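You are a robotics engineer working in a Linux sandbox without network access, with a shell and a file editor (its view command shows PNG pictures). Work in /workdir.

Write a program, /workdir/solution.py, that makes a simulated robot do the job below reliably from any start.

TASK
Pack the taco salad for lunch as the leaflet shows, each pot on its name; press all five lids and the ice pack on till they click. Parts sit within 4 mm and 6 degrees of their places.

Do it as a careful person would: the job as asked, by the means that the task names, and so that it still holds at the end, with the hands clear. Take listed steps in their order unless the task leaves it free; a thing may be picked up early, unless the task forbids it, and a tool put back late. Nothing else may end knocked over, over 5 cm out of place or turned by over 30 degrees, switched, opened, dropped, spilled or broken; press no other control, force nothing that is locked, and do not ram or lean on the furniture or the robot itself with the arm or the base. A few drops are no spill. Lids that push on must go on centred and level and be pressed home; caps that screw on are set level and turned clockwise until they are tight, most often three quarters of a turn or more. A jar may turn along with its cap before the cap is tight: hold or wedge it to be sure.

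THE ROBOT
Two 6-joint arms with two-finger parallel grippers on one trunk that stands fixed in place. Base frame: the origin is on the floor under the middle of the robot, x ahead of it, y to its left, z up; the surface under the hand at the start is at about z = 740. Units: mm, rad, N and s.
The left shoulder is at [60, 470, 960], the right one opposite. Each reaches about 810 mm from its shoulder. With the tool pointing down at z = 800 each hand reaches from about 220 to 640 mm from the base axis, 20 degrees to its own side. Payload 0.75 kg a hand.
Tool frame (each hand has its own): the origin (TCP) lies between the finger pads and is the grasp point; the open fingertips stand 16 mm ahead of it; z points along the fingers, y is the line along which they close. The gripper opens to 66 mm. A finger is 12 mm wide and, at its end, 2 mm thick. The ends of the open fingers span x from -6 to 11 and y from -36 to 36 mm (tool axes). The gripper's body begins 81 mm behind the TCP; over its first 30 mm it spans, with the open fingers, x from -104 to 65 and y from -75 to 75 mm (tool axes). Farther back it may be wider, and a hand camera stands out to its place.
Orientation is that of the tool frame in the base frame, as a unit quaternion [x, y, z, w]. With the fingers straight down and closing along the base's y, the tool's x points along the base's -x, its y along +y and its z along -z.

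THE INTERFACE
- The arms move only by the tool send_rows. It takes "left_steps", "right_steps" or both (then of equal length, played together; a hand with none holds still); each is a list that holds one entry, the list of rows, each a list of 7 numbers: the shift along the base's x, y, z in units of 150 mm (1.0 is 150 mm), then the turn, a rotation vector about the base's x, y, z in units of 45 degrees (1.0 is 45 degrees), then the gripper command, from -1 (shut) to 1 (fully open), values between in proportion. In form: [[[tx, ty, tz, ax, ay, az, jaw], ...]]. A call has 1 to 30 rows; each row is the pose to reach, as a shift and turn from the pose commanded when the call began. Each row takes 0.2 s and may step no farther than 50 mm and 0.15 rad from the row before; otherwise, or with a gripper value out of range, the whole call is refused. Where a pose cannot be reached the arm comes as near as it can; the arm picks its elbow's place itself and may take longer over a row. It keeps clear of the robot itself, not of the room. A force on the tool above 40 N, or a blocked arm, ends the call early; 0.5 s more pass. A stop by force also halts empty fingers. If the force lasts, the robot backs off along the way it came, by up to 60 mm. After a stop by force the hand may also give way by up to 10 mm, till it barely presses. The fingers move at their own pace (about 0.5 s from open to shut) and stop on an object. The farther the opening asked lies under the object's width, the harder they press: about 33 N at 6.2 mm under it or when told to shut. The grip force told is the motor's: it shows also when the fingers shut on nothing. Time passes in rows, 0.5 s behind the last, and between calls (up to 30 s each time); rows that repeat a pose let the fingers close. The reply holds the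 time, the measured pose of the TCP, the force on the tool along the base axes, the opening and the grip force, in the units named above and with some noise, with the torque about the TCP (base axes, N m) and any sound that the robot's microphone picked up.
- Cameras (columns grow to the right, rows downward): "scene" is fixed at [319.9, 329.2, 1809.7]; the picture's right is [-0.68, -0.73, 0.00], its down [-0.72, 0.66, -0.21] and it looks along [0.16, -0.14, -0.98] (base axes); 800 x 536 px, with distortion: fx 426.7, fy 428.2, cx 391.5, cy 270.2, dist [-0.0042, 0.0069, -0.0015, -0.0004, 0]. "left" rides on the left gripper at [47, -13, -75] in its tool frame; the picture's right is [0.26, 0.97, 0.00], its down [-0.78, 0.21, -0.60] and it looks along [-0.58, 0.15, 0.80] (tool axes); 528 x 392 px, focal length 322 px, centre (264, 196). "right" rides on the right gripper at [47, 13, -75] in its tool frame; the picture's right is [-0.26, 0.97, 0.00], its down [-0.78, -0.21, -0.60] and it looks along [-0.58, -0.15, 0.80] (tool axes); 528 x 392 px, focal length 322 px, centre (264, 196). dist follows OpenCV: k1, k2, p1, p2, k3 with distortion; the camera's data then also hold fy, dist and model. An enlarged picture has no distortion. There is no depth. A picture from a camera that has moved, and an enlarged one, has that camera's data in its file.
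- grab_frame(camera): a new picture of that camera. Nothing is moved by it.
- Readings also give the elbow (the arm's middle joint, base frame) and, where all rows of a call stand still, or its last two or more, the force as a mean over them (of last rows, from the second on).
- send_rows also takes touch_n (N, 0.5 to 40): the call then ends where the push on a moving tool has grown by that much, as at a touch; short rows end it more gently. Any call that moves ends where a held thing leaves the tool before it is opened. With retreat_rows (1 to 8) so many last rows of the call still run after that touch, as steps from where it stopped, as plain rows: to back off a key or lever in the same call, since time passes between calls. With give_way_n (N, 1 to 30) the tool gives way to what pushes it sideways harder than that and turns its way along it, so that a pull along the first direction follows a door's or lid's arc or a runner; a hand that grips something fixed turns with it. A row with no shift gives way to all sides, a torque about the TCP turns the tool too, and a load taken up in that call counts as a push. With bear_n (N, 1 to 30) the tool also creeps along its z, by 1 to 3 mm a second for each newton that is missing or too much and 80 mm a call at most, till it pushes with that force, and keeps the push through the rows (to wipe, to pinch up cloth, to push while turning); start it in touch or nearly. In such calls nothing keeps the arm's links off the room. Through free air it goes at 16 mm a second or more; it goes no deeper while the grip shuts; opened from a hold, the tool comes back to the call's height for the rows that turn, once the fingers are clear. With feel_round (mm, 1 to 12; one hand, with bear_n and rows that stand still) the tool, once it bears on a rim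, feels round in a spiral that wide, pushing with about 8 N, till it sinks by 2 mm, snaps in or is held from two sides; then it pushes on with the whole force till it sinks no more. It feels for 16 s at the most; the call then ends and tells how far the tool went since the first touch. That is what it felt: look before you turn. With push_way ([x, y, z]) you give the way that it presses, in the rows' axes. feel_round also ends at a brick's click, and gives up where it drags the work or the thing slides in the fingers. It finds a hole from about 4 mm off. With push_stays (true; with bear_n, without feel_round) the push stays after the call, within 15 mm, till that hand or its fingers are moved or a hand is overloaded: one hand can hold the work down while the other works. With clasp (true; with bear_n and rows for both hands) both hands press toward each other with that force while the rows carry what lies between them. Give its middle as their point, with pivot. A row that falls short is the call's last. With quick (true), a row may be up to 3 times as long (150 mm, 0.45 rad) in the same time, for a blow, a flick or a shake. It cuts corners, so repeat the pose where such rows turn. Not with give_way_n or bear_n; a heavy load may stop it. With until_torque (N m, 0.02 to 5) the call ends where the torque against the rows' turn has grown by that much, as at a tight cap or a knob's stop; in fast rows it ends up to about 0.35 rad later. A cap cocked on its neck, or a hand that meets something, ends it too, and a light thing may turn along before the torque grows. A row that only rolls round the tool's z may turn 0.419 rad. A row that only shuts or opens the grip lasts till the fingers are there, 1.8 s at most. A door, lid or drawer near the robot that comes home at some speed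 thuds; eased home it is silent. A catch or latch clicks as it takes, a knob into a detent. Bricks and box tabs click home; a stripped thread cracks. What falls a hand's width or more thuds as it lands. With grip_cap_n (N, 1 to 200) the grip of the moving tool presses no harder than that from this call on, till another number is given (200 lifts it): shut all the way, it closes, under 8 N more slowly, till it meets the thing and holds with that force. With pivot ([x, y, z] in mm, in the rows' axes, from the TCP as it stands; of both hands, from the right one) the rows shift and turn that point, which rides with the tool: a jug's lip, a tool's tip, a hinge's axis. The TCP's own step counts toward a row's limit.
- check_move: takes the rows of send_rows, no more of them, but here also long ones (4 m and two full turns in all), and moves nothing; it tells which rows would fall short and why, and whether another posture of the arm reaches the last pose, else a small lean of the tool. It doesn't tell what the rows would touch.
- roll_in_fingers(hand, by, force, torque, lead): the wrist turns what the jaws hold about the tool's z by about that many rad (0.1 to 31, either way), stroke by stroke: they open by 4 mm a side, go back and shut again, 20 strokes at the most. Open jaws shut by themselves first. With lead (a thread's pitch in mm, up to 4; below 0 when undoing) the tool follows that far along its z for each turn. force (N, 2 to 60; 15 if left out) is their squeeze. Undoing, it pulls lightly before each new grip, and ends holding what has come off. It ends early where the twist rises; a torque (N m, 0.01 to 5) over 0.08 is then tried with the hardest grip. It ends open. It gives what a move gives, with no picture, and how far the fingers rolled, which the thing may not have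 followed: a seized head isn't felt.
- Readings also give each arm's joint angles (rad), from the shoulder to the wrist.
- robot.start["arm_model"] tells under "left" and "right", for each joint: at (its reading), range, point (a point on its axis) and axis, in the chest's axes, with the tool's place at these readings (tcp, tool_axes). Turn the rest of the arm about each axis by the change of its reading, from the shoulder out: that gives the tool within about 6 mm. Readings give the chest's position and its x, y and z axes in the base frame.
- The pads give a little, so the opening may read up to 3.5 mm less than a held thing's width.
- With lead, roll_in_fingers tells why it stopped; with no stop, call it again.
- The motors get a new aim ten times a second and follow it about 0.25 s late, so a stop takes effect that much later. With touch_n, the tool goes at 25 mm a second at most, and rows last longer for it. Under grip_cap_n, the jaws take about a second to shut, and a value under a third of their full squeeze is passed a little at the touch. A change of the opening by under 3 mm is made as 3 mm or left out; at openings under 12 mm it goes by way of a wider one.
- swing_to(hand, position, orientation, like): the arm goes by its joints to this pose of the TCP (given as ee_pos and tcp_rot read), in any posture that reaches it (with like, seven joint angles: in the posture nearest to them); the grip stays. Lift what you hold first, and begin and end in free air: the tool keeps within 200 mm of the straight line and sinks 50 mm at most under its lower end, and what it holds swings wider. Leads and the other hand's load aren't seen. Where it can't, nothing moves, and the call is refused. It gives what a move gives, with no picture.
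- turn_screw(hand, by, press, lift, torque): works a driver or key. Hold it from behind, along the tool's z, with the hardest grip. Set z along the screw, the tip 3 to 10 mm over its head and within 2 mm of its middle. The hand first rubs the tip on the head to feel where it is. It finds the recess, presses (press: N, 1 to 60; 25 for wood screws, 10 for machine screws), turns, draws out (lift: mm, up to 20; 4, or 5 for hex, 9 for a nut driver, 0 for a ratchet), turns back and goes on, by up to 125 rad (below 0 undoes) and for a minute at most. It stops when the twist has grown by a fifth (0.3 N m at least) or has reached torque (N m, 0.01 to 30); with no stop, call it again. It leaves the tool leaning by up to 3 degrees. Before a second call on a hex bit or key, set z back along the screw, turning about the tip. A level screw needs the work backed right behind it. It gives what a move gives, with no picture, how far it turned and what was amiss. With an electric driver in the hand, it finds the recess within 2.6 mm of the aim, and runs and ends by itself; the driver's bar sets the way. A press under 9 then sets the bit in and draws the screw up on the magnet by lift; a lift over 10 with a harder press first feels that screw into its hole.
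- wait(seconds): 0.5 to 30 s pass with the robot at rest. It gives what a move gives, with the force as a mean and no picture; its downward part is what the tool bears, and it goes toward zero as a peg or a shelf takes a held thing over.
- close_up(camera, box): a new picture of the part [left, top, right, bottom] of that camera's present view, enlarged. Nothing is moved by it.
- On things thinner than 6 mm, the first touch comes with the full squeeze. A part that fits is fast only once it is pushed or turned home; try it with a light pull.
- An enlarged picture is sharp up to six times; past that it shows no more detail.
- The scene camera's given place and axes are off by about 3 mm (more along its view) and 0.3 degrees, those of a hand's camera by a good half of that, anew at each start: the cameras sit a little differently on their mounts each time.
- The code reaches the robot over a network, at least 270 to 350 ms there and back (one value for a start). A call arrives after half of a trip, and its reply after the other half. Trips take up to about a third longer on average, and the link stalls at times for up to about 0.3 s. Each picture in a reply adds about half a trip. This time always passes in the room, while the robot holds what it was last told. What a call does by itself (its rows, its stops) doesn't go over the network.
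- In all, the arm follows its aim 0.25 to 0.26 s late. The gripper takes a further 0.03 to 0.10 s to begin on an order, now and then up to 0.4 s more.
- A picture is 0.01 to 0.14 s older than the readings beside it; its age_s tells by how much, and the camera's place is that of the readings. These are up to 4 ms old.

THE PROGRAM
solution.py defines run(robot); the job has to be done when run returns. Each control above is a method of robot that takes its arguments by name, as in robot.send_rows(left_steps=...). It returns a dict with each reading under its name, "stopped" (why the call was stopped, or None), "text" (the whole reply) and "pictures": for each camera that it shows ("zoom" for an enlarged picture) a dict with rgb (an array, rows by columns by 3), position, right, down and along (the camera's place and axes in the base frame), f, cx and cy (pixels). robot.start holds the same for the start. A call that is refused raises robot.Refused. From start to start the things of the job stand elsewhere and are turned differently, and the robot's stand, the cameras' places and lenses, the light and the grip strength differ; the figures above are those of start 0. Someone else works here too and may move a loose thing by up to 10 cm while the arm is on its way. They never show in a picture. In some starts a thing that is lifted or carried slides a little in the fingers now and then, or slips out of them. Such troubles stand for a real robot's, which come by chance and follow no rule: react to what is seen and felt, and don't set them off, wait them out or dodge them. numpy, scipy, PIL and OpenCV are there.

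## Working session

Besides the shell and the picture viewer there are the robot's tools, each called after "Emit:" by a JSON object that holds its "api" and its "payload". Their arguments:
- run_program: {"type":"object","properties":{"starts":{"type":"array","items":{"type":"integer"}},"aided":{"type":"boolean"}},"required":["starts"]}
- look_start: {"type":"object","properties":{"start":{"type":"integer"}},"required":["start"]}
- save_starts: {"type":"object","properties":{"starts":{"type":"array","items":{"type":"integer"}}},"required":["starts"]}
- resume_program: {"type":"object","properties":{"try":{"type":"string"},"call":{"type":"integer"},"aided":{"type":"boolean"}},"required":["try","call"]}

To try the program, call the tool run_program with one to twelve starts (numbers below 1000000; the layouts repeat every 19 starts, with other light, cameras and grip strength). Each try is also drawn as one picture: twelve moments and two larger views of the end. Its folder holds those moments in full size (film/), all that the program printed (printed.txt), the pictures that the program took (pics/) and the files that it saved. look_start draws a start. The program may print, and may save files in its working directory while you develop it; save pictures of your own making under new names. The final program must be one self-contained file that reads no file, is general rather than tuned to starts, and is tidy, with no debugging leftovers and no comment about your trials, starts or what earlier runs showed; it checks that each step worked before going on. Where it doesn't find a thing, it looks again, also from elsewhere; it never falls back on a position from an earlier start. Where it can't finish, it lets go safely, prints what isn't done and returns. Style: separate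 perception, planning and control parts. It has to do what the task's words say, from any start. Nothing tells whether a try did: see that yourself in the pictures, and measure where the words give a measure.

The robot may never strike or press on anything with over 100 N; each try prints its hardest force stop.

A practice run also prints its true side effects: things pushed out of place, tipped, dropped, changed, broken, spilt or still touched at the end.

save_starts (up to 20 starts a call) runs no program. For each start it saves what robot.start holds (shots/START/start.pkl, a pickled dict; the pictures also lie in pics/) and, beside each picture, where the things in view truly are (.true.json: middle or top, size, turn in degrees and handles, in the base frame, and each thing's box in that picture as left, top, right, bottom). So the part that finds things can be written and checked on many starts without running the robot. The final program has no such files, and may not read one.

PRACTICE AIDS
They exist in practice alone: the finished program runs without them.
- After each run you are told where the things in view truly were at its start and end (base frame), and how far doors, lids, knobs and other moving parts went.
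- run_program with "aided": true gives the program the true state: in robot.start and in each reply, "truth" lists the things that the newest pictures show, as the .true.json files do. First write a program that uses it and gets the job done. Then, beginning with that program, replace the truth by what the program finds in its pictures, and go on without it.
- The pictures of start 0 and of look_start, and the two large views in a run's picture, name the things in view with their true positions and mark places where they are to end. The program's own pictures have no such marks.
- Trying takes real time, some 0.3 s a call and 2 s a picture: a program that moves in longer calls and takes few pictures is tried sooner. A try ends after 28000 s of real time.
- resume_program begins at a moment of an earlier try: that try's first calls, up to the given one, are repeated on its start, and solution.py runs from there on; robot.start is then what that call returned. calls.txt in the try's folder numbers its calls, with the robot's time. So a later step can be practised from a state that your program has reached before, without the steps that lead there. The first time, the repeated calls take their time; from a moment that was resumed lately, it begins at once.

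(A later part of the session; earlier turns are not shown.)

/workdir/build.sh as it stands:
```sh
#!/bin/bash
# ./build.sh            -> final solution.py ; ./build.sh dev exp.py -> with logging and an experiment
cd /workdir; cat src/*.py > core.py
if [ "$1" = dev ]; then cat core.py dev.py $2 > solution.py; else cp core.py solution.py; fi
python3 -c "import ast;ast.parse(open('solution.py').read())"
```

```bash
cd /workdir
cat exp1.py; ./build.sh dev exp1.py; cat src/70_job.py src/65_handling.py
```

```text
MOST_TROUBLES = 6


# =====================================================================================================
# The job
# =====================================================================================================

MOST_STEPS, MOST_TROUBLES = 130, 20
LOOKOUTS = [(320, 330), (320, -280), (320, 90), (320, -60), (450, 420), (450, -380), (450, 200), (450, -150)]


class Job:
    """Works step by step. Each step is chosen from the state of things, so that one which fails is repeated."""

    def __init__(self, robot):
        self.robot = robot
        self.arms = [Arm(robot, side) for side in ('left', 'right')]
        self.world = World([arm.hand for arm in self.arms])
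        self.hands = Hands(self.arms, self.world)
        self.seats = [plan_holder_seat(self.world)]
        self.unmounted, self.uncalibrated = list(self.arms), list(self.arms)
        self.names = self.bounds = self.source = self.tub_place = None
        self.troubles = 0
        self.started, self.muddled = False, True

    def next_step(self):
        world = self.world
        if not self.started:
            return self.start
        if self.muddled:
            return self.take_stock
        if self.uncalibrated:
            return self.calibrate
        if world.tub_lid.base is None and (self.tub_place is None or apart(self.tub_place, world.tub.pose) > 20):
            return self.draw_tub_near
        for seat in self.seats:
            if seat.part.base is not seat.base:
                return partial(self.carry, seat)
            if not seat.part.checked:
                return partial(self.inspect, seat)
            if seat.presses:
                return partial(self.press, seat)
        if len(self.seats) == 1:
            return lambda: self.seats.extend(plan_filling(world, self.names))
        return None

    def work(self):
        for _ in range(MOST_STEPS):
            step = self.next_step()
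            if step is None:
                return
            try:
                step()
            except Exception as trouble:
                print(f'Trouble: {trouble}')
                self.troubles, self.muddled = self.troubles + 1, True
                if self.troubles > MOST_TROUBLES:
                    return

    def finish(self):
        """Lay down whatever is still held, move the arms clear, and say what is not done."""
        for arm in self.arms:
            for action in (self.unload, self.hands.let_go, self.hands.withdraw):
                try:
                    action(arm)
                except Exception as trouble:
                    print(f'Trouble: {trouble}')
        undone = [part.name for part in self.world.everything if not part.checked and part not in [self.world.tub, *self.world.boards]]
        print('Not packed: ' + ', '.join(undone) if undone else 'The lunch is packed.')

    def start(self):
        for arm in self.arms:
            self.check_mount(arm)
            arm.park()
        self.started = True

    # ---- taking stock

    def check_mount(self, arm):
        mount = find_mount(arm) if arm in self.unmounted else None
        if mount is not None:
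            arm.mount = mount
            self.unmounted.remove(arm)

    def take_stock(self):
        """Lay down what is held, get the hands clear, and find all loose things."""
        for arm in self.arms:
            self.unload(arm)
        for arm in self.arms:
            self.hands.let_go(arm)
            self.hands.withdraw(arm)
        self.survey()
        self.muddled = False

    def unload(self, arm):
        if arm.load is not None and not arm.holding:
            print(f'The {arm.load.name} has slipped out of the fingers.')
            self.world.lose(arm.load)
            arm.load = None
        if arm.load is not None:
            self.hands.lay_down(arm, plan_rest(arm, self.source, self.world.parts, self.bounds))

    def views(self):
        """Views of the table: from the scene camera, and from the hands at one lookout after another."""
        yield self.world.scan_by_scene_camera(self.robot)
        for x, y in LOOKOUTS:
            arm = self.arms[y < 0]
            self.hands.fly(arm, arm.within_reach(pose_of([x, y, TABLE + 280], hand_rotation(0, -12 * DEG))))
            yield self.world.scan_by_hand(arm)

    def survey(self):
        world = self.world
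        missing, front = [part for part in world.everything if part.base is None], None
        for count, view in enumerate(self.views()):
            missing, front = world.find_all(view, missing), front or front_edge(view)
            sought = [part for part in missing if part not in world.boards or (part.local is None and count < 4)]
            if not sought:
                break
        unknown = [part.name for part in missing if part.local is None and part not in world.boards]
        if unknown:
            raise Trouble(f'not found: {", ".join(unknown)}')
        if self.bounds is None:
            self.bounds = known_table(world.parts, front)

    def calibrate(self):
        """Look at a large flat part from several sides to learn how a hand truly stands; read the holder's labels."""
        world, arm = self.world, self.uncalibrated[-1]
        part = sorted([world.holder, world.tub_lid], key=lambda part: -part.pose[1, 3])[self.arms.index(arm)]
        bearing = np.arctan2(*(part.pose[:3, 3] - arm.chain.shoulder)[1::-1])
        readings, views = [], 0
        for swivel, lean in np.array([(0, 0), (55, 0), (-55, 0), (0, 20), (25, -12), (-25, -12)]) * DEG:
            hand = pose_of(part.pose[:3, 3], hand_rotation(bearing + swivel, lean)) @ pose_of([70, 0, -170])
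            self.hands.fly(arm, self.hands.aloft(arm, hand))
            self.check_mount(arm)
            picture = world.photograph(arm)
            if world.measure(picture, part) and world.measure(picture, part):
                views += 1
                readings += [label_scores(picture, part)] if part is world.holder else []
            if views >= 4:
                break
        else:
            raise Trouble(f'the {arm.side} camera does not see the {part.name} well')
        if readings:
            self.names = read_names(readings)
        self.uncalibrated.remove(arm)

    # ---- packing

    def draw_tub_near(self):
        """Pinch the tub's wall and slide it to where the arms can work in it."""
        world, hands, tub, arm = self.world, self.hands, self.world.tub, self.arms[0]
        planned = tub.pose
        place = plan_tub_place(self.arms, tub, world.others(tub), self.bounds)
        planner = CarryPlanner(tub, world.others(tub))
        planner.grips = [grip for grip in planner.grips if clearance(tub.pose @ grip.hand, grip.handle.opening, world.parts) > 2]
        plan = place is not None and planner.plan([arm], tub.pose, place)
        if not plan:
            self.tub_place = tub.pose
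            return
        rotation = (tub.pose @ plan.grip.hand)[:3, :3]
        hands.go_to_vantage(arm, pose_of(tub.pose[:3, 3] + Z * Tub.height, rotation), tub)
        hands.look(arm, tub)
        if apart(tub.pose, planned) < 15:
            with arm.working_at(tub.pose @ plan.grip.hand):
                hands.grasp(arm, tub, plan.grip)
                hands.slide(arm, tub, place)
            hands.go_to_vantage(arm, pose_of(tub.pose[:3, 3] + Z * Tub.height, arm.pose[:3, :3]), tub)
            hands.look(arm, tub)
            self.tub_place = place

    def carry(self, seat):
        """Take the part to its seat, or do the next carry that this calls for."""
        plan, final = plan_carry(self.arms, seat, self.world.others(seat.part), self.bounds)
        hands, arm, part = self.hands, plan.arm, plan.part
        source, target = part.pose, seat.pose
        if final and part.shape.large:
            hand = raised(seat.pose @ plan.grip.turned(plan.turn).hand, seat.entry + 10)
            hands.go_to_vantage(arm, hand, seat.landmark)
            hands.look(arm, seat.landmark)
            hands.descend(arm, raised(hand, 20))
            hands.look(arm, seat.landmark)
        with arm.working_at(source @ plan.grip.hand):
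            hands.go_to_vantage(arm, part.pose @ plan.grip.hand, part)
            hands.look(arm, part)
            if max(apart(part.pose, source), apart(seat.pose, target)) > 15 or angle_between(part.pose[:3, 2], source[:3, 2]) > 5 * DEG:
                return
            hands.grasp(arm, part, plan.grip)
        self.source = part.pose
        hands.lift(arm, part)
        clicks = arm.clicks
        with arm.working_at(plan.target @ plan.grip.turned(plan.turn).hand):
            if final:
                hands.insert(arm, seat, plan.turn)
            else:
                hands.lay_down(arm, plan.target @ spin(plan.turn))
        if final and arm.clicks > clicks:
            seat.presses = 0

    def inspect(self, seat):
        """See whether the part sits well; one that does not counts as loose again."""
        world, part = self.world, seat.part
        arm = min(self.arms, key=lambda arm: (arm.parked, np.linalg.norm(arm.chain.shoulder - part.pose[:3, 3])))
        heading = np.arctan2(*(part.pose[:3, 3] - arm.chain.shoulder)[1::-1])
        top = carry(part.pose, Z * part.shape.height)
        self.hands.go_to_vantage(arm, pose_of(top, hand_rotation(heading, 0)), part if part.shape.large else seat.landmark)
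        picture = world.photograph(arm)
        world.measure(picture, seat.landmark)
        seen = world.measure(picture, part)
        sideways, height, turned = seat.misfit
        if seen and sideways < seat.tolerance and abs(height) < seat.slack + seat.rest and turned < 5 * DEG:
            world.put(part, seat.ideal, doubt_about(part.shape, min(seat.play, 0.7), 0.4, 0.2), seat.base)
            part.checked = True
        else:
            world.put(part, part.pose, doubt_about(part.shape, 2, 2, 2))
            if not seen:
                raise Trouble(f'the {part.name} is not seen in its seat')

    def press(self, seat):
        clicked = self.hands.press(seat)
        seat.presses = 0 if clicked else seat.presses - 1
        self.world.put(seat.part, seat.ideal, doubt_about(seat.part.shape, 1, 1, 1), seat.base)
        if not clicked:
            print(f'The {seat.part.name} has not clicked.')


def run(robot):
    job = Job(robot)
    job.work()
    job.finish()


# =====================================================================================================
# Control: getting about, and handling the parts by sight and touch
# =====================================================================================================

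PRESS_FORCES = (8, 13, 17, 21, 25, 28, 31)
HOPS = [(0, 0), (0, 0)] + [(radius * np.cos(angle), radius * np.sin(angle))
                           for radius, first in ((1.8, 0), (3.4, 30)) for angle in (first + np.array([0, 180, 60, 240, 120, 300])) * DEG]


class Hands:
    def __init__(self, arms, world):
        self.arms, self.world = arms, world

    # ---- getting about

    def headroom(self, arm, hand):
        """How far the hand, with its load, is above the height at which it may travel."""
        tops = [part.pose[2, 3] + part.shape.height for part in self.world.parts]
        return arm.underside(hand) - max(tops + [TABLE + Tub.height]) - 25

    def aloft(self, arm, hand):
        return arm.within_reach(raised(hand, max(-self.headroom(arm, hand), 0)))

    def rise(self, arm):
        height = -self.headroom(arm, arm.pose)
        if height > 8:
            if height > 45:
                arm.line(arm.within_reach(raised(arm.pose, 40)), free=False)
            arm.line(self.aloft(arm, arm.pose), pace=20)

    def withdraw(self, arm):
        if not arm.parked:
            self.rise(arm)
            arm.travel(arm.park_pose())
            arm.park()

    def fly(self, arm, goal):
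        """Go up, over and down to the goal, with the other arm out of the way."""
        for other in self.arms:
            if other is not arm:
                self.withdraw(other)
        self.rise(arm)
        over = self.aloft(arm, goal)
        arm.travel(over)
        if np.linalg.norm(over[:3, 3] - goal[:3, 3]) > 3:
            arm.line(goal)

    def descend(self, arm, goal):
        """From a vantage, move across till over the goal and then down to it."""
        above = arm.within_reach(raised(goal, max(-self.headroom(arm, goal) - 12, 0)))
        arm.line(above)
        if np.linalg.norm(above[:3, 3] - goal[:3, 3]) > 1:
            arm.line(goal)

    # ---- looking

    def look(self, arm, part):
        picture = self.world.photograph(arm)
        seen = self.world.measure(picture, part)
        if not seen and not (seen is None and part is arm.load and arm.holding):
            raise Trouble(f'the {part.name} is not seen where it should be')
        return picture

    def go_to_vantage(self, arm, hand, part):
        """Go to where the camera sees the part that the hand will meet at this pose."""
        back = 20 + 0.45 * part.shape.half[0]
        pose = hand @ pose_of([back, 0, -2 * back])
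        self.fly(arm, arm.within_reach(pose @ pose_of([0, 0, min(self.headroom(arm, pose), 0) / -hand[2, 2]])))

    def go_to_look_past_load(self, arm, hand):
        """Go to where the camera sees, beyond the load, the place that this will have at that pose."""
        sights = arm.load.shape.hulls(hand @ arm.load.local)[0] - carry(hand, arm.mount[:3, 3])
        ahead = unit(-hand[:3, 0] * [1, 1, 0])
        slope = np.max(sights @ ahead / np.maximum(-sights[:, 2], 40))
        height = max(-self.headroom(arm, hand), 0)
        self.fly(arm, arm.within_reach(pose_of(Z * height - ahead * min(slope * height + 45, 150)) @ hand))

    # ---- taking and letting go

    def grasp(self, arm, part, grip):
        """Look once more from close by, go down and close the fingers on the part."""
        handle, height = grip.handle, 15
        while clearance(raised(part.pose @ grip.hand, height), FULL_OPENING, self.world.parts) < 7:
            height += 3
        self.descend(arm, raised(part.pose @ grip.hand, height))
        self.look(arm, part)
        arm.set_jaw(handle.opening)
        goal = part.pose @ grip.hand
        arm.settle(raised(goal, height - 3), 1.2)
        if arm.lower(goal, 8) > 3.5:
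            raise Trouble(f'the fingers came down on something by the {part.name}')
        arm.settle(goal, 1.5, tries=1)
        arm.grip = grip
        arm.set_jaw(0, handle.squeeze)
        self.world.jostle(part)
        if not arm.holding:
            raise Trouble(f'the fingers missed the {part.name}')

    def lift(self, arm, part):
        arm.load = part
        self.world.put_in_hand(part, arm.hand, arm.grip.hand)
        arm.line(raised(arm.pose, 25), pace=8)
        self.look(arm, part)

    def lay_down(self, arm, place):
        """Set the load down on the table or a board."""
        part = arm.load
        self.fly(arm, raised(place @ inverse(part.local), 15))
        self.world.measure(self.world.photograph(arm), part)
        arm.lower(raised(place @ inverse(part.local), -4))
        self.let_go(arm)

    def let_go(self, arm, base=None):
        """Open the fingers no more than it takes, go up clear of everything, and open them fully."""
        part, arm.load = arm.load, None
        if part is not None and base is not None:
            self.world.put(part, part.pose, doubt_about(part.shape, 2, 2, 1.5), base)
        elif part is not None:
            self.world.put(part, levelled(part.pose), doubt_about(part.shape, 3, 3, 1))
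        if arm.grip is not None:
            arm.set_jaw(arm.grip.handle.opening)
            arm.grip = None
        self.rise(arm)
        arm.set_jaw(FULL_OPENING)

    def slide(self, arm, part, place):
        """Draw the part that the fingers pinch along the table to this place."""
        shift = flat_pose([*place[:2, 3], 0], yaw_of(place)) @ inverse(flat_pose([*part.pose[:2, 3], 0], yaw_of(part.pose)))
        arm.line(shift @ arm.pose, pace=8, free=False)
        self.world.put(part, levelled(shift @ part.pose), doubt_about(part.shape, 6, 0.3, 0.05))
        self.let_go(arm)

    # ---- fitting and pressing

    def insert(self, arm, seat, yaw):
        """Set the load into its seat. While it stops on the rim, lift it, look again and try a little aside."""
        part, world = arm.load, self.world

        def goal(height, shift=(0, 0)):
            return pose_of([*shift, height]) @ seat.pose @ spin(yaw) @ inverse(part.local)

        def look():
            picture = self.look(arm, part)
            seen = world.measure(picture, seat.landmark)
            if seen and seat.base is not seat.landmark:
                world.measure(picture, seat.base)
            return seen

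        for count, shift in enumerate(HOPS[:8] if part.shape.large else HOPS):
            if part.shape.large and count == 0:
                self.fly(arm, goal(seat.entry + 7))
            elif not part.shape.large and count % 4 == 0:
                self.go_to_look_past_load(arm, goal(0))
                if look() is False:
                    raise Trouble(f'the {seat.landmark.name} is not seen where it should be')
                if pose_cost(arm, goal(0), arm.grip.handle.opening, world.others(part)) > 40:
                    raise Trouble(f'the {part.name} cannot be put in as it is held')
                self.descend(arm, goal(seat.entry + 7))
            look()
            arm.settle(goal(seat.entry + 3, shift), 0.5, part.local[:3, 3])
            arm.lower(goal(seat.rest - 3, shift))
            world.jostle(seat.base)
            self.look(arm, part)
            if seat.misfit[1] < seat.slack:
                arm.push(arm.pose, 0)
                return self.let_go(arm, seat.base)
            arm.line(raised(arm.pose, 10), free=False)
        raise Trouble(f'the {part.name} does not go into its seat')

    def press(self, seat):
        """Press on the middle of the part with the shut fingertips, harder and harder till it clicks."""
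        part = seat.part
        arm, rotation = plan_poke(self.arms, carry(part.pose, Z * part.shape.height), self.world.others(part))
        low_edge = FINGER_END - X * np.clip(rotation[2, 0] * 100, -5, 5)

        def touch(height):
            return pose_of(carry(part.pose, Z * (part.shape.height + height)) - rotation @ low_edge, rotation)

        self.go_to_vantage(arm, touch(0), part)
        self.look(arm, part)
        self.descend(arm, touch(25))
        self.look(arm, part)
        arm.set_jaw(0)
        arm.settle(touch(5), 1)
        clicks = arm.clicks
        if arm.lower(touch(-4), 4) < 1.5 and arm.lower(touch(-12), 4) < 1.5:
            raise Trouble(f'the fingers did not meet the {part.name}')
        for force in PRESS_FORCES:
            if arm.clicks == clicks:
                arm.push(touch(0), force)
        arm.push(touch(0), 1)
        self.world.jostle(part)
        self.let_go(arm)
        return arm.clicks > clicks
```

Emit:
{"api": "run_program", "payload": {"starts": [38,39,41,47,50,56,40,44,46,49,51,53]}}

```text
start 38: the program ran to its end; ended at 1642 s after 755 calls; force stops 0; side effects: none; picture: runs/020_start38/film.png
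truly, at the start (base frame, mm): salad tub middle [625.0, 158.0, 785.0], turned -9.0 degrees; pot holder middle [652.0, 387.0, 759.0], turned -95.0 degrees; mince pot middle [426.0, 345.0, 768.0], turned -172.0 degrees; bean pot middle [396.0, 440.0, 768.0], turned -86.0 degrees; tomato pot middle [476.0, 446.0, 768.0], turned -86.0 degrees; cheese pot middle [496.0, 349.0, 768.0], turned 138.0 degrees; travel fork middle [435.0, 29.0, 751.0], turned 97.0 degrees; pot lid middle [508.0, -22.0, 753.0], turned -90.0 degrees; pot lid middle [380.0, -92.0, 753.0], turned 144.0 degrees; pot lid middle [508.0, -166.0, 753.0], turned -90.0 degrees; pot lid middle [508.0, -238.0, 753.0], turned -90.0 degrees; tub lid middle [663.0, -68.0, 751.0], turned -83.0 degrees; ice pack middle [395.0, -249.0, 758.0], turned -25.0 degrees; prep board middle [463.0, -130.0, 743.0], turned -90.0 degrees; prep board middle [440.0, 393.0, 743.0], turned -86.0 degrees
truly, at the end (base frame, mm): salad tub middle [529.0, 169.0, 785.0], turned -21.0 degrees; tub lid middle [529.0, 169.0, 833.0], turned -21.0 degrees; ice pack middle [529.0, 169.0, 845.0], turned 159.0 degrees; prep board middle [440.0, 393.0, 743.0], turned -86.0 degrees
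The lunch is packed.
END calls 755 sim 1642.0 real 1520 cpu 65 troubles 0

start 39: the program ran to its end; ended at 1887 s after 853 calls; force stops 0; side effects: none; picture: runs/020_start39/film.png
truly, at the start (base frame, mm): salad tub middle [641.0, 150.0, 785.0], turned 13.0 degrees; pot holder middle [664.0, 370.0, 759.0], turned -98.0 degrees; mince pot middle [420.0, 350.0, 768.0], turned -90.0 degrees; bean pot middle [402.0, 428.0, 768.0], turned 76.0 degrees; tomato pot middle [498.0, 420.0, 768.0], turned -111.0 degrees; cheese pot middle [499.0, 313.0, 768.0], turned -177.0 degrees; travel fork middle [444.0, -59.0, 752.0], turned 90.0 degrees; pot lid middle [505.0, -21.0, 753.0], turned -89.0 degrees; pot lid middle [506.0, -93.0, 753.0], turned -89.0 degrees; pot lid middle [507.0, -165.0, 753.0], turned -89.0 degrees; pot lid middle [508.0, -237.0, 753.0], turned -89.0 degrees; tub lid middle [675.0, -105.0, 751.0], turned -87.0 degrees; ice pack middle [405.0, -193.0, 758.0], turned 146.0 degrees; prep board middle [461.0, -130.0, 743.0], turned -89.0 degrees; prep board middle [460.0, 400.0, 743.0], turned -90.0 degrees
truly, at the end (base frame, mm): salad tub middle [455.0, 128.0, 785.0], turned 2.0 degrees; travel fork middle [457.0, 129.0, 809.0], turned -180.0 degrees; pot lid middle [510.0, 172.0, 816.0], turned 56.0 degrees; tub lid middle [455.0, 128.0, 833.0], turned 2.0 degrees; ice pack middle [455.0, 128.0, 845.0], turned 1.0 degrees; prep board middle [460.0, 400.0, 743.0], turned -90.0 degrees
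The lunch is packed.
END calls 853 sim 1886.8 real 1755 cpu 95 troubles 0

start 41: the program ran to its end; ended at 1260 s after 524 calls; force stops 0; side effects: none; picture: runs/020_start41/film.png
truly, at the start (base frame, mm): salad tub middle [568.0, 89.0, 785.0], turned -172.0 degrees; pot holder middle [650.0, 345.0, 759.0], turned -90.0 degrees; mince pot middle [376.0, 285.0, 767.0], turned 84.0 degrees; bean pot middle [394.0, 381.0, 768.0], turned -48.0 degrees; tomato pot middle [507.0, 401.0, 768.0], turned -92.0 degrees; cheese pot middle [526.0, 326.0, 768.0], turned -117.0 degrees; travel fork middle [412.0, -119.0, 752.0], turned -87.0 degrees; pot lid middle [474.0, -67.0, 753.0], turned -77.0 degrees; pot lid middle [499.0, -144.0, 753.0], turned -87.0 degrees; pot lid middle [503.0, -216.0, 753.0], turned -87.0 degrees; pot lid middle [507.0, -288.0, 753.0], turned -87.0 degrees; tub lid middle [706.0, -169.0, 751.0], turned 7.0 degrees; ice pack middle [421.0, -265.0, 758.0], turned -87.0 degrees; prep board middle [456.0, -183.0, 743.0], turned -87.0 degrees; prep board middle [465.0, 353.0, 743.0], turned -92.0 degrees
truly, at the end (base frame, mm): salad tub middle [455.0, 68.0, 785.0], turned 177.0 degrees; pot holder middle [455.0, 66.0, 793.0], turned 176.0 degrees; mince pot middle [507.0, 20.0, 798.0], turned 141.0 degrees; bean pot middle [398.0, 28.0, 798.0], turned -157.0 degrees; tomato pot middle [512.0, 104.0, 798.0], turned -37.0 degrees; cheese pot middle [402.0, 113.0, 798.0], turned 133.0 degrees; travel fork middle [360.0, -243.0, 745.0], turned -87.0 degrees; pot lid middle [402.0, 113.0, 816.0], turned -97.0 degrees; pot lid middle [402.0, -90.0, 753.0], turned -70.0 degrees; pot lid middle [501.0, -211.0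, 753.0], turned -86.0 degrees; pot lid middle [506.0, -282.0, 753.0], turned -86.0 degrees; tub lid middle [706.0, -169.0, 751.0], turned 7.0 degrees; ice pack middle [419.0, -261.0, 758.0], turned -86.0 degrees; prep board middle [465.0, 353.0, 743.0], turned -92.0 degrees
Trouble: the fingers came down on something by the pot lid
Trouble: there is no way to carry the pot lid
Trouble: there is no way to carry the pot lid
Trouble: there is no way to carry the pot lid
...
Trouble: there is no way to carry the pot lid
Trouble: there is no way to carry the pot lid
Not packed: tub lid, pot lid, pot lid, pot lid, ice pack, fork
END calls 524 sim 1087.3 real 1422 cpu 280 troubles 7

start 47: the program ran to its end; ended at 1315 s after 638 calls; force stops 0; side effects: none; picture: runs/020_start47/film.png
truly, at the start (base frame, mm): salad tub middle [538.0, 193.0, 785.0], turned 172.0 degrees; pot holder middle [570.0, 410.0, 759.0], turned -99.0 degrees; mince pot middle [302.0, 424.0, 768.0], turned -129.0 degrees; bean pot middle [320.0, 500.0, 768.0], turned -90.0 degrees; tomato pot middle [408.0, 498.0, 768.0], turned 86.0 degrees; cheese pot middle [390.0, 367.0, 768.0], turned 85.0 degrees; travel fork middle [281.0, 8.0, 752.0], turned 65.0 degrees; pot lid middle [401.0, 42.0, 753.0], turned -90.0 degrees; pot lid middle [401.0, -30.0, 753.0], turned -90.0 degrees; pot lid middle [401.0, -102.0, 753.0], turned -90.0 degrees; pot lid middle [401.0, -174.0, 753.0], turned -90.0 degrees; tub lid middle [560.0, -153.0, 751.0], turned -80.0 degrees; ice pack middle [316.0, -146.0, 758.0], turned -90.0 degrees; prep board middle [356.0, -66.0, 743.0], turned -90.0 degrees; prep board middle [360.0, 450.0, 743.0], turned -90.0 degrees; lunch leaflet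 middle [775.0, 200.0, 873.0], turned -90.0 degrees
truly, at the end (base frame, mm): salad tub middle [345.0, 184.0, 785.0], turned -177.0 degrees; pot holder middle [345.0, 184.0, 793.0], turned -178.0 degrees; travel fork middle [346.0, 183.0, 809.0], turned -178.0 degrees; pot lid middle [398.0, 228.0, 816.0], turned 166.0 degrees; pot lid middle [289.0, 224.0, 816.0], turned -155.0 degrees; pot lid middle [401.0, 144.0, 816.0], turned -88.0 degrees; pot lid middle [293.0, 140.0, 816.0], turned -61.0 degrees; tub lid middle [345.0, 184.0, 833.0], turned 3.0 degrees; ice pack middle [345.0, 184.0, 846.0], turned 3.0 degrees; prep board middle [360.0, 450.0, 743.0], turned -90.0 degrees
Trouble: the tub is not seen where it should be
The lunch is packed.
END calls 638 sim 1315.2 real 1276 cpu 65 troubles 1

start 50: the program ran to its end; ended at 1658 s after 756 calls; force stops 0; side effects: none; picture: runs/020_start50/film.png
truly, at the start (base frame, mm): salad tub middle [577.0, 46.0, 785.0], turned -14.0 degrees; pot holder middle [614.0, 267.0, 759.0], turned -85.0 degrees; mince pot middle [341.0, 268.0, 768.0], turned 47.0 degrees; bean pot middle [370.0, 350.0, 768.0], turned -90.0 degrees; tomato pot middle [484.0, 352.0, 768.0], turned 3.0 degrees; cheese pot middle [454.0, 213.0, 768.0], turned 160.0 degrees; travel fork middle [342.0, -92.0, 752.0], turned 80.0 degrees; pot lid middle [458.0, -122.0, 753.0], turned -90.0 degrees; pot lid middle [458.0, -194.0, 753.0], turned -90.0 degrees; pot lid middle [458.0, -266.0, 753.0], turned -90.0 degrees; pot lid middle [481.0, -344.0, 753.0], turned -48.0 degrees; tub lid middle [632.0, -301.0, 751.0], turned 82.0 degrees; ice pack middle [372.0, -348.0, 758.0], turned -73.0 degrees;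 prep board middle [413.0, -230.0, 743.0], turned -90.0 degrees; prep board middle [410.0, 300.0, 743.0], turned -90.0 degrees; lunch leaflet middle [814.0, 44.0, 873.0], turned -90.0 degrees
truly, at the end (base frame, mm): salad tub middle [463.0, 41.0, 785.0], turned 20.0 degrees; pot holder middle [464.0, 41.0, 793.0], turned -159.0 degrees; mince pot middle [530.0, 21.0, 798.0], turned 70.0 degrees; bean pot middle [427.0, -18.0, 798.0], turned -158.0 degrees; tomato pot middle [500.0, 100.0, 798.0], turned -25.0 degrees; cheese pot middle [397.0, 62.0, 798.0], turned 93.0 degrees; travel fork middle [464.0, 42.0, 809.0], turned -159.0 degrees; pot lid middle [500.0, 100.0, 816.0], turned -178.0 degrees; pot lid middle [397.0, 62.0, 816.0], turned -55.0 degrees; pot lid middle [530.0, 21.0, 816.0], turned -112.0 degrees; pot lid middle [427.0, -18.0, 816.0], turned 80.0 degrees; tub lid middle [463.0, 41.0, 833.0], turned 20.0 degrees; ice pack middle [463.0, 41.0, 845.0], turned -159.0 degrees; prep board middle [410.0, 300.0, 743.0], turned -90.0 degrees; prep board middle [413.0, -230.0, 743.0], turned -90.0 degrees
Trouble: the holder is not seen where it should be
The lunch is packed.
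END calls 756 sim 1657.9 real 1566 cpu 75 troubles 1

start 56: the program ran to its end; ended at 1895 s after 886 calls; force stops 0; side effects: none; picture: runs/020_start56/film.png
truly, at the start (base frame, mm): salad tub middle [604.0, 149.0, 785.0], turned -89.0 degrees; pot holder middle [678.0, 405.0, 759.0], turned -90.0 degrees; mince pot middle [409.0, 344.0, 768.0], turned -152.0 degrees; bean pot middle [451.0, 416.0, 768.0], turned -172.0 degrees; tomato pot middle [530.0, 440.0, 768.0], turned -102.0 degrees; cheese pot middle [543.0, 338.0, 768.0], turned 81.0 degrees; travel fork middle [438.0, 28.0, 751.0], turned 93.0 degrees; pot lid middle [509.0, -23.0, 753.0], turned -89.0 degrees; pot lid middle [510.0, -95.0, 753.0], turned -89.0 degrees; pot lid middle [511.0, -167.0, 753.0], turned -89.0 degrees; pot lid middle [512.0, -239.0, 753.0], turned -89.0 degrees; tub lid middle [658.0, -107.0, 751.0], turned -89.0 degrees; ice pack middle [404.0, -155.0, 758.0], turned -32.0 degrees; prep board middle [465.0, -132.0, 743.0], turned -89.0 degrees; prep board middle [481.0, 400.0, 743.0], turned -102.0 degrees
truly, at the end (base frame, mm): salad tub middle [532.0, 162.0, 785.0], turned -76.0 degrees; tub lid middle [532.0, 162.0, 833.0], turned -76.0 degrees; ice pack middle [532.0, 162.0, 845.0], turned 104.0 degrees; prep board middle [481.0, 400.0, 743.0], turned -102.0 degrees
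Trouble: the left arm stopped: stopped in row 4 (left hand): the held thing left the tool; the commanded pose is now the measured 
The beans pot has slipped out of the fingers.
Trouble: the right arm stopped: stopped in row 6 (right hand): the held thing left the tool; the commanded pose is now the measure
The ice pack has slipped out of the fingers.
The lunch is packed.
END calls 886 sim 1894.4 real 1721 cpu 82 troubles 2

start 40: the program ran to its end; ended at 1462 s after 699 calls; force stops 0; side effects: none; picture: runs/020_start40/film.png
truly, at the start (base frame, mm): salad tub middle [503.0, 49.0, 785.0], turned -98.0 degrees; pot holder middle [566.0, 305.0, 759.0], turned -90.0 degrees; mince pot middle [310.0, 224.0, 768.0], turned 28.0 degrees; bean pot middle [307.0, 347.0, 768.0], turned -149.0 degrees; tomato pot middle [430.0, 301.0, 768.0], turned -163.0 degrees; cheese pot middle [408.0, 227.0, 768.0], turned 159.0 degrees; travel fork middle [285.0, -90.0, 752.0], turned 106.0 degrees; pot lid middle [385.0, -126.0, 753.0], turned -85.0 degrees; pot lid middle [392.0, -198.0, 753.0], turned -85.0 degrees; pot lid middle [399.0, -269.0, 753.0], turned -85.0 degrees; pot lid middle [406.0, -341.0, 753.0], turned -85.0 degrees; tub lid middle [594.0, -303.0, 751.0], turned -77.0 degrees; ice pack middle [319.0, -321.0, 758.0], turned -85.0 degrees; prep board middle [360.0, 300.0, 743.0], turned -90.0 degrees; prep board middle [351.0, -238.0, 743.0], turned -85.0 degrees
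truly, at the end (base frame, mm): salad tub middle [363.0, 44.0, 785.0], turned -74.0 degrees; pot holder middle [363.0, 44.0, 793.0], turned -75.0 degrees; mince pot middle [390.0, 108.0, 798.0], turned 123.0 degrees; bean pot middle [417.0, 2.0, 798.0], turned -90.0 degrees; tomato pot middle [309.0, 86.0, 798.0], turned -89.0 degrees; cheese pot middle [337.0, -21.0, 798.0], turned -169.0 degrees; travel fork middle [363.0, 46.0, 809.0], turned -75.0 degrees; pot lid middle [390.0, 108.0, 816.0], turned -101.0 degrees; pot lid middle [309.0, 86.0, 816.0], turned -70.0 degrees; pot lid middle [417.0, 2.0, 816.0], turned -57.0 degrees; pot lid middle [337.0, -21.0, 816.0], turned -115.0 degrees; tub lid middle [363.0, 44.0, 833.0], turned -74.0 degrees; ice pack middle [363.0, 44.0, 845.0], turned -74.0 degrees; prep board middle [360.0, 300.0, 743.0], turned -90.0 degrees; prep board middle [350.0, -236.0, 743.0], turned -84.0 degrees
Trouble: the left arm stopped: stopped in row 6 (left hand): the held thing left the tool; the commanded pose is now the measured 
The cheese pot has slipped out of the fingers.
The lunch is packed.
END calls 699 sim 1462.3 real 1418 cpu 70 troubles 1

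start 44: the program ran to its end; ended at 1276 s after 625 calls; force stops 0; side effects: none; picture: runs/020_start44/film.png
truly, at the start (base frame, mm): salad tub middle [532.0, 50.0, 785.0], turned 101.0 degrees; pot holder middle [588.0, 296.0, 759.0], turned -88.0 degrees; mince pot middle [319.0, 271.0, 766.0], turned -4.0 degrees; bean pot middle [345.0, 358.0, 768.0], turned -30.0 degrees; tomato pot middle [376.0, 198.0, 768.0], turned -117.0 degrees; cheese pot middle [453.0, 226.0, 768.0], turned 56.0 degrees; travel fork middle [346.0, -124.0, 752.0], turned -71.0 degrees; pot lid middle [452.0, -121.0, 753.0], turned -88.0 degrees; pot lid middle [454.0, -193.0, 753.0], turned -88.0 degrees; pot lid middle [465.0, -261.0, 753.0], turned -92.0 degrees; pot lid middle [459.0, -337.0, 753.0], turned -88.0 degrees; tub lid middle [608.0, -207.0, 751.0], turned -90.0 degrees; ice pack middle [336.0, -316.0, 758.0], turned -65.0 degrees; prep board middle [410.0, -230.0, 743.0], turned -88.0 degrees; prep board middle [410.0, 300.0, 743.0], turned -90.0 degrees
truly, at the end (base frame, mm): salad tub middle [389.0, 48.0, 785.0], turned 78.0 degrees; pot holder middle [389.0, 47.0, 793.0], turned -102.0 degrees; mince pot middle [442.0, 92.0, 798.0], turned 16.0 degrees; bean pot middle [418.0, -15.0, 798.0], turned -54.0 degrees; cheese pot middle [336.0, 3.0, 798.0], turned -60.0 degrees; travel fork middle [389.0, 47.0, 809.0], turned -104.0 degrees; pot lid middle [360.0, 109.0, 816.0], turned -58.0 degrees; pot lid middle [442.0, 92.0, 816.0], turned -54.0 degrees; tub lid middle [389.0, 48.0, 833.0], turned -102.0 degrees; ice pack middle [389.0, 47.0, 845.0], turned -102.0 degrees; prep board middle [410.0, 300.0, 743.0], turned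 -90.0 degrees; prep board middle [410.0, -230.0, 743.0], turned -88.0 degrees
The lunch is packed.
END calls 625 sim 1276.0 real 1256 cpu 59 troubles 0

start 46: the program ran to its end; ended at 1715 s after 827 calls; force stops 0; side effects: none; picture: runs/020_start46/film.png
truly, at the start (base frame, mm): salad tub middle [574.0, 69.0, 785.0], turned 173.0 degrees; pot holder middle [606.0, 300.0, 759.0], turned -90.0 degrees; mince pot middle [370.0, 250.0, 768.0], turned -90.0 degrees; bean pot middle [381.0, 313.0, 768.0], turned -80.0 degrees; tomato pot middle [458.0, 312.0, 768.0], turned -141.0 degrees; cheese pot middle [478.0, 200.0, 768.0], turned -2.0 degrees; travel fork middle [368.0, -116.0, 752.0], turned 94.0 degrees; pot lid middle [446.0, -110.0, 753.0], turned -88.0 degrees; pot lid middle [449.0, -182.0, 753.0], turned -88.0 degrees; pot lid middle [452.0, -254.0, 753.0], turned -88.0 degrees; pot lid middle [455.0, -326.0, 753.0], turned -88.0 degrees; tub lid middle [618.0, -164.0, 751.0], turned -92.0 degrees; ice pack middle [369.0, -301.0, 758.0], turned -88.0 degrees; prep board middle [410.0, 300.0, 743.0], turned -90.0 degrees; prep board middle [405.0, -220.0, 743.0], turned -88.0 degrees
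truly, at the end (base frame, mm): salad tub middle [389.0, 65.0, 785.0], turned -174.0 degrees; pot holder middle [389.0, 64.0, 793.0], turned 6.0 degrees; mince pot middle [330.0, 100.0, 798.0], turned -171.0 degrees; tub lid middle [389.0, 65.0, 833.0], turned 6.0 degrees; ice pack middle [389.0, 65.0, 846.0], turned -174.0 degrees; prep board middle [410.0, 300.0, 743.0], turned -90.0 degrees; prep board middle [404.0, -218.0, 743.0], turned -87.0 degrees
Trouble: the mince pot is not seen where it should be
Trouble: the tub lid does not go into its seat
The lunch is packed.
END calls 827 sim 1714.8 real 1655 cpu 85 troubles 2

start 49: the program ran to its end; ended at 1374 s after 679 calls; force stops 0; side effects: none; picture: runs/020_start49/film.png
truly, at the start (base frame, mm): salad tub middle [554.0, 5.0, 785.0], turned -25.0 degrees; pot holder middle [600.0, 245.0, 759.0], turned -90.0 degrees; mince pot middle [346.0, 307.0, 768.0], turned -54.0 degrees; bean pot middle [381.0, 141.0, 768.0], turned -1.0 degrees; tomato pot middle [483.0, 267.0, 768.0], turned -72.0 degrees; cheese pot middle [462.0, 179.0, 768.0], turned -66.0 degrees; travel fork middle [354.0, -212.0, 752.0], turned -88.0 degrees; pot lid middle [437.0, -167.0, 753.0], turned -88.0 degrees; pot lid middle [440.0, -239.0, 753.0], turned -88.0 degrees; pot lid middle [442.0, -310.0, 753.0], turned -88.0 degrees; pot lid middle [445.0, -382.0, 753.0], turned -88.0 degrees; tub lid middle [695.0, -337.0, 751.0], turned 16.0 degrees; ice pack middle [359.0, -357.0, 758.0], turned -88.0 degrees; prep board middle [396.0, -276.0, 743.0], turned -88.0 degrees; prep board middle [410.0, 250.0, 743.0], turned -90.0 degrees
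truly, at the end (base frame, mm): salad tub middle [395.0, -1.0, 785.0], turned -2.0 degrees; pot holder middle [396.0, -2.0, 793.0], turned -1.0 degrees; bean pot middle [452.0, 38.0, 798.0], turned 123.0 degrees; tomato pot middle [340.0, -43.0, 798.0], turned -169.0 degrees; cheese pot middle [449.0, -46.0, 798.0], turned -102.0 degrees; pot lid middle [342.0, 42.0, 816.0], turned -7.0 degrees; pot lid middle [452.0, 38.0, 816.0], turned -74.0 degrees; pot lid middle [340.0, -43.0, 816.0], turned -56.0 degrees; tub lid middle [395.0, -1.0, 833.0], turned -2.0 degrees; ice pack middle [395.0, -1.0, 845.0], turned 178.0 degrees; prep board middle [394.0, -273.0, 743.0], turned -87.0 degrees; prep board middle [410.0, 250.0, 743.0], turned -90.0 degrees
Trouble: the left arm stopped: stopped in row 6 (left hand): the held thing left the tool; the commanded pose is now the measured 
The beans pot has slipped out of the fingers.
Trouble: the pot lid is not seen where it should be
The lunch is packed.
END calls 679 sim 1373.5 real 1382 cpu 70 troubles 2

start 51: the program ran to its end; ended at 1344 s after 640 calls; force stops 0; side effects: none; picture: runs/020_start51/film.png
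truly, at the start (base frame, mm): salad tub middle [589.0, 46.0, 785.0], turned -174.0 degrees; pot holder middle [593.0, 300.0, 759.0], turned -89.0 degrees; mince pot middle [360.0, 208.0, 768.0], turned 149.0 degrees; bean pot middle [341.0, 330.0, 768.0], turned 93.0 degrees; tomato pot middle [455.0, 333.0, 768.0], turned -92.0 degrees; cheese pot middle [472.0, 258.0, 768.0], turned -72.0 degrees; travel fork middle [360.0, -148.0, 752.0], turned 124.0 degrees; pot lid middle [458.0, -122.0, 753.0], turned -90.0 degrees; pot lid middle [458.0, -194.0, 753.0], turned -90.0 degrees; pot lid middle [458.0, -266.0, 753.0], turned -90.0 degrees; pot lid middle [458.0, -338.0, 753.0], turned -90.0 degrees; tub lid middle [616.0, -249.0, 751.0], turned -86.0 degrees; ice pack middle [347.0, -299.0, 758.0], turned 56.0 degrees; prep board middle [413.0, -230.0, 743.0], turned -90.0 degrees; prep board middle [413.0, 285.0, 743.0], turned -92.0 degrees
truly, at the end (base frame, mm): salad tub middle [403.0, 28.0, 785.0], turned -176.0 degrees; pot holder middle [403.0, 27.0, 793.0], turned 4.0 degrees; mince pot middle [345.0, 64.0, 798.0], turned 77.0 degrees; bean pot middle [454.0, 72.0, 798.0], turned 168.0 degrees; tomato pot middle [352.0, -18.0, 798.0], turned 167.0 degrees; cheese pot middle [461.0, -12.0, 798.0], turned -99.0 degrees; pot lid middle [454.0, 72.0, 816.0], turned -96.0 degrees; tub lid middle [403.0, 28.0, 833.0], turned -176.0 degrees; ice pack middle [403.0, 28.0, 846.0], turned 4.0 degrees; prep board middle [413.0, 285.0, 743.0], turned -92.0 degrees; prep board middle [413.0, -230.0, 743.0], turned -90.0 degrees
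The lunch is packed.
END calls 640 sim 1343.7 real 1304 cpu 57 troubles 0

start 53: the program ran to its end; ended at 1325 s after 625 calls; force stops 0; side effects: none; picture: runs/020_start53/film.png
truly, at the start (base frame, mm): salad tub middle [501.0, -68.0, 785.0], turned -89.0 degrees; pot holder middle [575.0, 173.0, 759.0], turned -93.0 degrees; mince pot middle [325.0, 116.0, 768.0], turned -163.0 degrees; bean pot middle [335.0, 221.0, 768.0], turned -80.0 degrees; tomato pot middle [430.0, 255.0, 768.0], turned 109.0 degrees; cheese pot middle [411.0, 113.0, 768.0], turned 108.0 degrees; travel fork middle [322.0, -222.0, 752.0], turned 107.0 degrees; pot lid middle [408.0, -222.0, 753.0], turned -90.0 degrees; pot lid middle [408.0, -294.0, 753.0], turned -90.0 degrees; pot lid middle [408.0, -366.0, 753.0], turned -90.0 degrees; pot lid middle [461.0, -444.0, 751.0], turned 8.0 degrees; tub lid middle [565.0, -295.0, 751.0], turned -90.0 degrees; ice pack middle [311.0, -377.0, 758.0], turned -116.0 degrees; prep board middle [360.0, 200.0, 743.0], turned -90.0 degrees; prep board middle [363.0, -330.0, 743.0], turned -90.0 degrees
truly, at the end (base frame, mm): salad tub middle [333.0, -33.0, 785.0], turned -88.0 degrees; pot holder middle [335.0, -34.0, 793.0], turned -88.0 degrees; mince pot middle [376.0, 22.0, 798.0], turned 143.0 degrees; bean pot middle [378.0, -87.0, 798.0], turned -84.0 degrees; tomato pot middle [292.0, 20.0, 798.0], turned 174.0 degrees; cheese pot middle [295.0, -91.0, 798.0], turned 32.0 degrees; travel fork middle [335.0, -33.0, 810.0], turned -88.0 degrees; pot lid middle [376.0, 22.0, 816.0], turned -86.0 degrees; pot lid middle [292.0, 20.0, 816.0], turned -89.0 degrees; pot lid middle [378.0, -87.0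, 816.0], turned -120.0 degrees; pot lid middle [295.0, -91.0, 816.0], turned -21.0 degrees; tub lid middle [333.0, -33.0, 833.0], turned -88.0 degrees; ice pack middle [333.0, -33.0, 845.0], turned -88.0 degrees; prep board middle [363.0, -330.0, 743.0], turned -90.0 degrees; prep board middle [360.0, 200.0, 743.0], turned -90.0 degrees
The lunch is packed.
END calls 625 sim 1325.2 real 1267 cpu 59 troubles 0
```

```bash
cd /workdir
cat pr.sh; ls runs/020_start41; tail -80 runs/020_start41/trace.txt | cut -c1-200
```

```text
#!/bin/bash
# compact view of a run's prints: ./pr.sh RUN [from-pattern]
sed -n "/${2:-.}/,\$p" $(ls /workdir/runs/$1*/trace.txt /workdir/runs/$1*/printed.txt 2>/dev/null | sort -r | head -1) | grep -v " set z" | cut -c1-${3:-170} | awk '/ low z/{buf[n++]=$0; next} {for(i=(n>2?n-2:0);i<n;i++)print buf[i]; n=0; print}'
calls.txt
ck0.pkl
ck101.pkl
ck11.pkl
ck141.pkl
ck143.pkl
ck178.pkl
ck180.pkl
ck21.pkl
ck216.pkl
ck219.pkl
ck254.pkl
ck256.pkl
ck293.pkl
ck295.pkl
ck316.pkl
ck318.pkl
ck33.pkl
ck348.pkl
ck377.pkl
ck4.pkl
ck403.pkl
ck429.pkl
ck456.pkl
ck476.pkl
ck489.pkl
ck496.pkl
ck503.pkl
ck51.pkl
ck510.pkl
ck517.pkl
ck524.pkl
ck97.pkl
ck99.pkl
film
film.png
log.pkl
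pics
printed.txt
solution.py
trace.txt
  #472 l low z 779.8 err [-0.8  0.2 -1.8  0.1  0.2 -0.1] F [ 0.5  0.8 -1.2]
  #473 l low z 780.2 err [ 0.2 -2.3  7.4 -0.  -0.5 -0.4] F [ 0.1 -4.9  5.8]
  #474 l push 6 off [-2.9 -1.6 12.8  1.2 -0.7 -2.2] F [  3.7 -10.3   7.2]
  #475 l low z 780.2 err [-0.9 -1.8  8.1 -0.2 -0.3 -0.4] F [-1.9  2.8  3.6]
  #476 l push 6 off [-2.1 -1.5 13.7  0.3 -0.1 -0.9] F [ 0.2 -0.9  5.5]
Trouble: the fingers came down on something by the pot lid
STEP #476 t 1071 take_stock
   #489 see tub lid True 361/367  -> [705.4 -168.6 739.8 y7 t0.0]
   #489 see holder True 344/402 344/402  -> [454.5 65.5 774.3 y176 t0.1]
   #489 see pot lid True 73/73 *73/73 [-1.3  4.8 -1.4  0.1  0.   0. ] -> [501.5 -211.6 744.4 y0 t0.1]
   #489 see pot lid True 70/70  -> [402.2 -90.9 745.8 y15 t0.2]
   #489 see pot lid True 70/74 *69/74 [-0.6  5.1 -1.   0.   0.1  0. ] -> [506.6 -283.3 744.7 y0 t0.1]
   #489 see ice pack True 84/84 *84/84 [-0.5  2.2 -3.6 -0.2 -0.9  0.8] -> [420.4 -263.8 744.1 y95 t1.6]
   #489 see fork True 95/95  -> [359.8 -242.7 739.9 y-86 t0.0]
   #489 see grey board True 105/110 *100/110 [-2.5  5.6 -1.5  0.5  0.1  1.1] -> [453.0 -177.7 740.0 y95 t0.0]
   #489 see wooden board True 68/90 70/90  -> [464.0 353.5 740.0 y88 t0.0]
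STEP #489 t 1087 carry pot lid
Trouble: there is no way to carry the pot lid
STEP #489 t 1087 take_stock
   #496 see tub lid True 361/367  -> [705.4 -168.8 739.8 y7 t0.0]
   #496 see holder True 340/402 340/402  -> [454.5 65.4 774.3 y176 t0.1]
   #496 see pot lid True 73/73  -> [501.5 -211.8 744.6 y0 t0.1]
   #496 see pot lid True 70/70  -> [402.2 -91.0 745.8 y15 t0.2]
   #496 see pot lid True 70/74  -> [506.7 -283.6 744.8 y0 t0.1]
   #496 see ice pack True 84/84  -> [420.4 -264.0 744.2 y95 t1.7]
   #496 see fork True 95/95  -> [359.8 -242.7 739.9 y-86 t0.0]
   #496 see grey board True 99/104  -> [453.0 -177.7 740.0 y95 t0.0]
   #496 see wooden board True 71/90 72/90  -> [464.0 353.5 740.0 y88 t0.0]
STEP #496 t 1087 carry pot lid
Trouble: there is no way to carry the pot lid
STEP #496 t 1087 take_stock
   #503 see tub lid True 361/367  -> [705.4 -168.8 739.8 y7 t0.0]
   #503 see holder True 341/402 341/402  -> [454.5 65.4 774.3 y176 t0.1]
   #503 see pot lid True 73/73  -> [501.5 -211.8 744.6 y0 t0.1]
   #503 see pot lid True 70/70  -> [402.2 -91.0 745.8 y15 t0.2]
   #503 see pot lid True 70/74  -> [506.7 -283.6 744.8 y0 t0.1]
   #503 see ice pack True 84/84  -> [420.4 -264.0 744.2 y95 t1.7]
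   #503 see fork True 95/95  -> [359.8 -242.7 739.9 y-86 t0.0]
   #503 see grey board True 100/104  -> [453.0 -177.7 740.0 y95 t0.0]
   #503 see wooden board True 71/90 66/90  -> [464.0 353.5 740.0 y88 t0.0]
STEP #503 t 1087 carry pot lid
Trouble: there is no way to carry the pot lid
STEP #503 t 1087 take_stock
   #510 see tub lid True 361/367  -> [705.4 -168.8 739.8 y7 t0.0]
   #510 see holder True 342/402 344/402  -> [454.5 65.4 774.3 y176 t0.1]
   #510 see pot lid True 73/73  -> [501.5 -211.8 744.6 y0 t0.1]
   #510 see pot lid True 70/70  -> [402.2 -91.0 745.8 y15 t0.2]
   #510 see pot lid True 70/74  -> [506.7 -283.6 744.8 y0 t0.1]
   #510 see ice pack True 84/84  -> [420.4 -264.0 744.2 y95 t1.7]
   #510 see fork True 95/95  -> [359.8 -242.7 739.9 y-86 t0.0]
   #510 see grey board True 100/104  -> [453.0 -177.7 740.0 y95 t0.0]
   #510 see wooden board True 72/90 74/90  -> [464.0 353.5 740.0 y88 t0.0]
STEP #510 t 1087 carry pot lid
Trouble: there is no way to carry the pot lid
STEP #510 t 1087 take_stock
   #517 see tub lid True 361/367  -> [705.4 -168.8 739.8 y7 t0.0]
   #517 see holder True 341/402 340/402  -> [454.5 65.4 774.3 y176 t0.1]
   #517 see pot lid True 73/73  -> [501.5 -211.8 744.6 y0 t0.1]
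   #517 see pot lid True 70/70  -> [402.2 -91.0 745.8 y15 t0.2]
   #517 see pot lid True 70/74  -> [506.7 -283.6 744.8 y0 t0.1]
   #517 see ice pack True 84/84  -> [420.4 -264.0 744.2 y95 t1.7]
   #517 see fork True 95/95  -> [359.8 -242.7 739.9 y-86 t0.0]
   #517 see grey board True 100/104  -> [453.0 -177.7 740.0 y95 t0.0]
   #517 see wooden board True 71/90 71/90  -> [464.0 353.5 740.0 y88 t0.0]
STEP #517 t 1087 carry pot lid
Trouble: there is no way to carry the pot lid
STEP #517 t 1087 take_stock
   #524 see tub lid True 360/367  -> [705.4 -168.8 739.8 y7 t0.0]
   #524 see holder True 341/402 341/402  -> [454.5 65.4 774.3 y176 t0.1]
   #524 see pot lid True 73/73  -> [501.5 -211.8 744.6 y0 t0.1]
   #524 see pot lid True 70/70  -> [402.2 -91.0 745.8 y15 t0.2]
   #524 see pot lid True 70/74  -> [506.7 -283.6 744.8 y0 t0.1]
   #524 see ice pack True 84/84  -> [420.4 -264.0 744.2 y95 t1.7]
   #524 see fork True 95/95  -> [359.8 -242.7 739.9 y-86 t0.0]
   #524 see grey board True 100/104  -> [453.0 -177.7 740.0 y95 t0.0]
   #524 see wooden board True 69/90 73/90  -> [464.0 353.5 740.0 y88 t0.0]
STEP #524 t 1087 carry pot lid
Trouble: there is no way to carry the pot lid
Not packed: tub lid, pot lid, pot lid, pot lid, ice pack, fork
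END calls 524 sim 1087.3 real 1422 cpu 280 troubles 7
```

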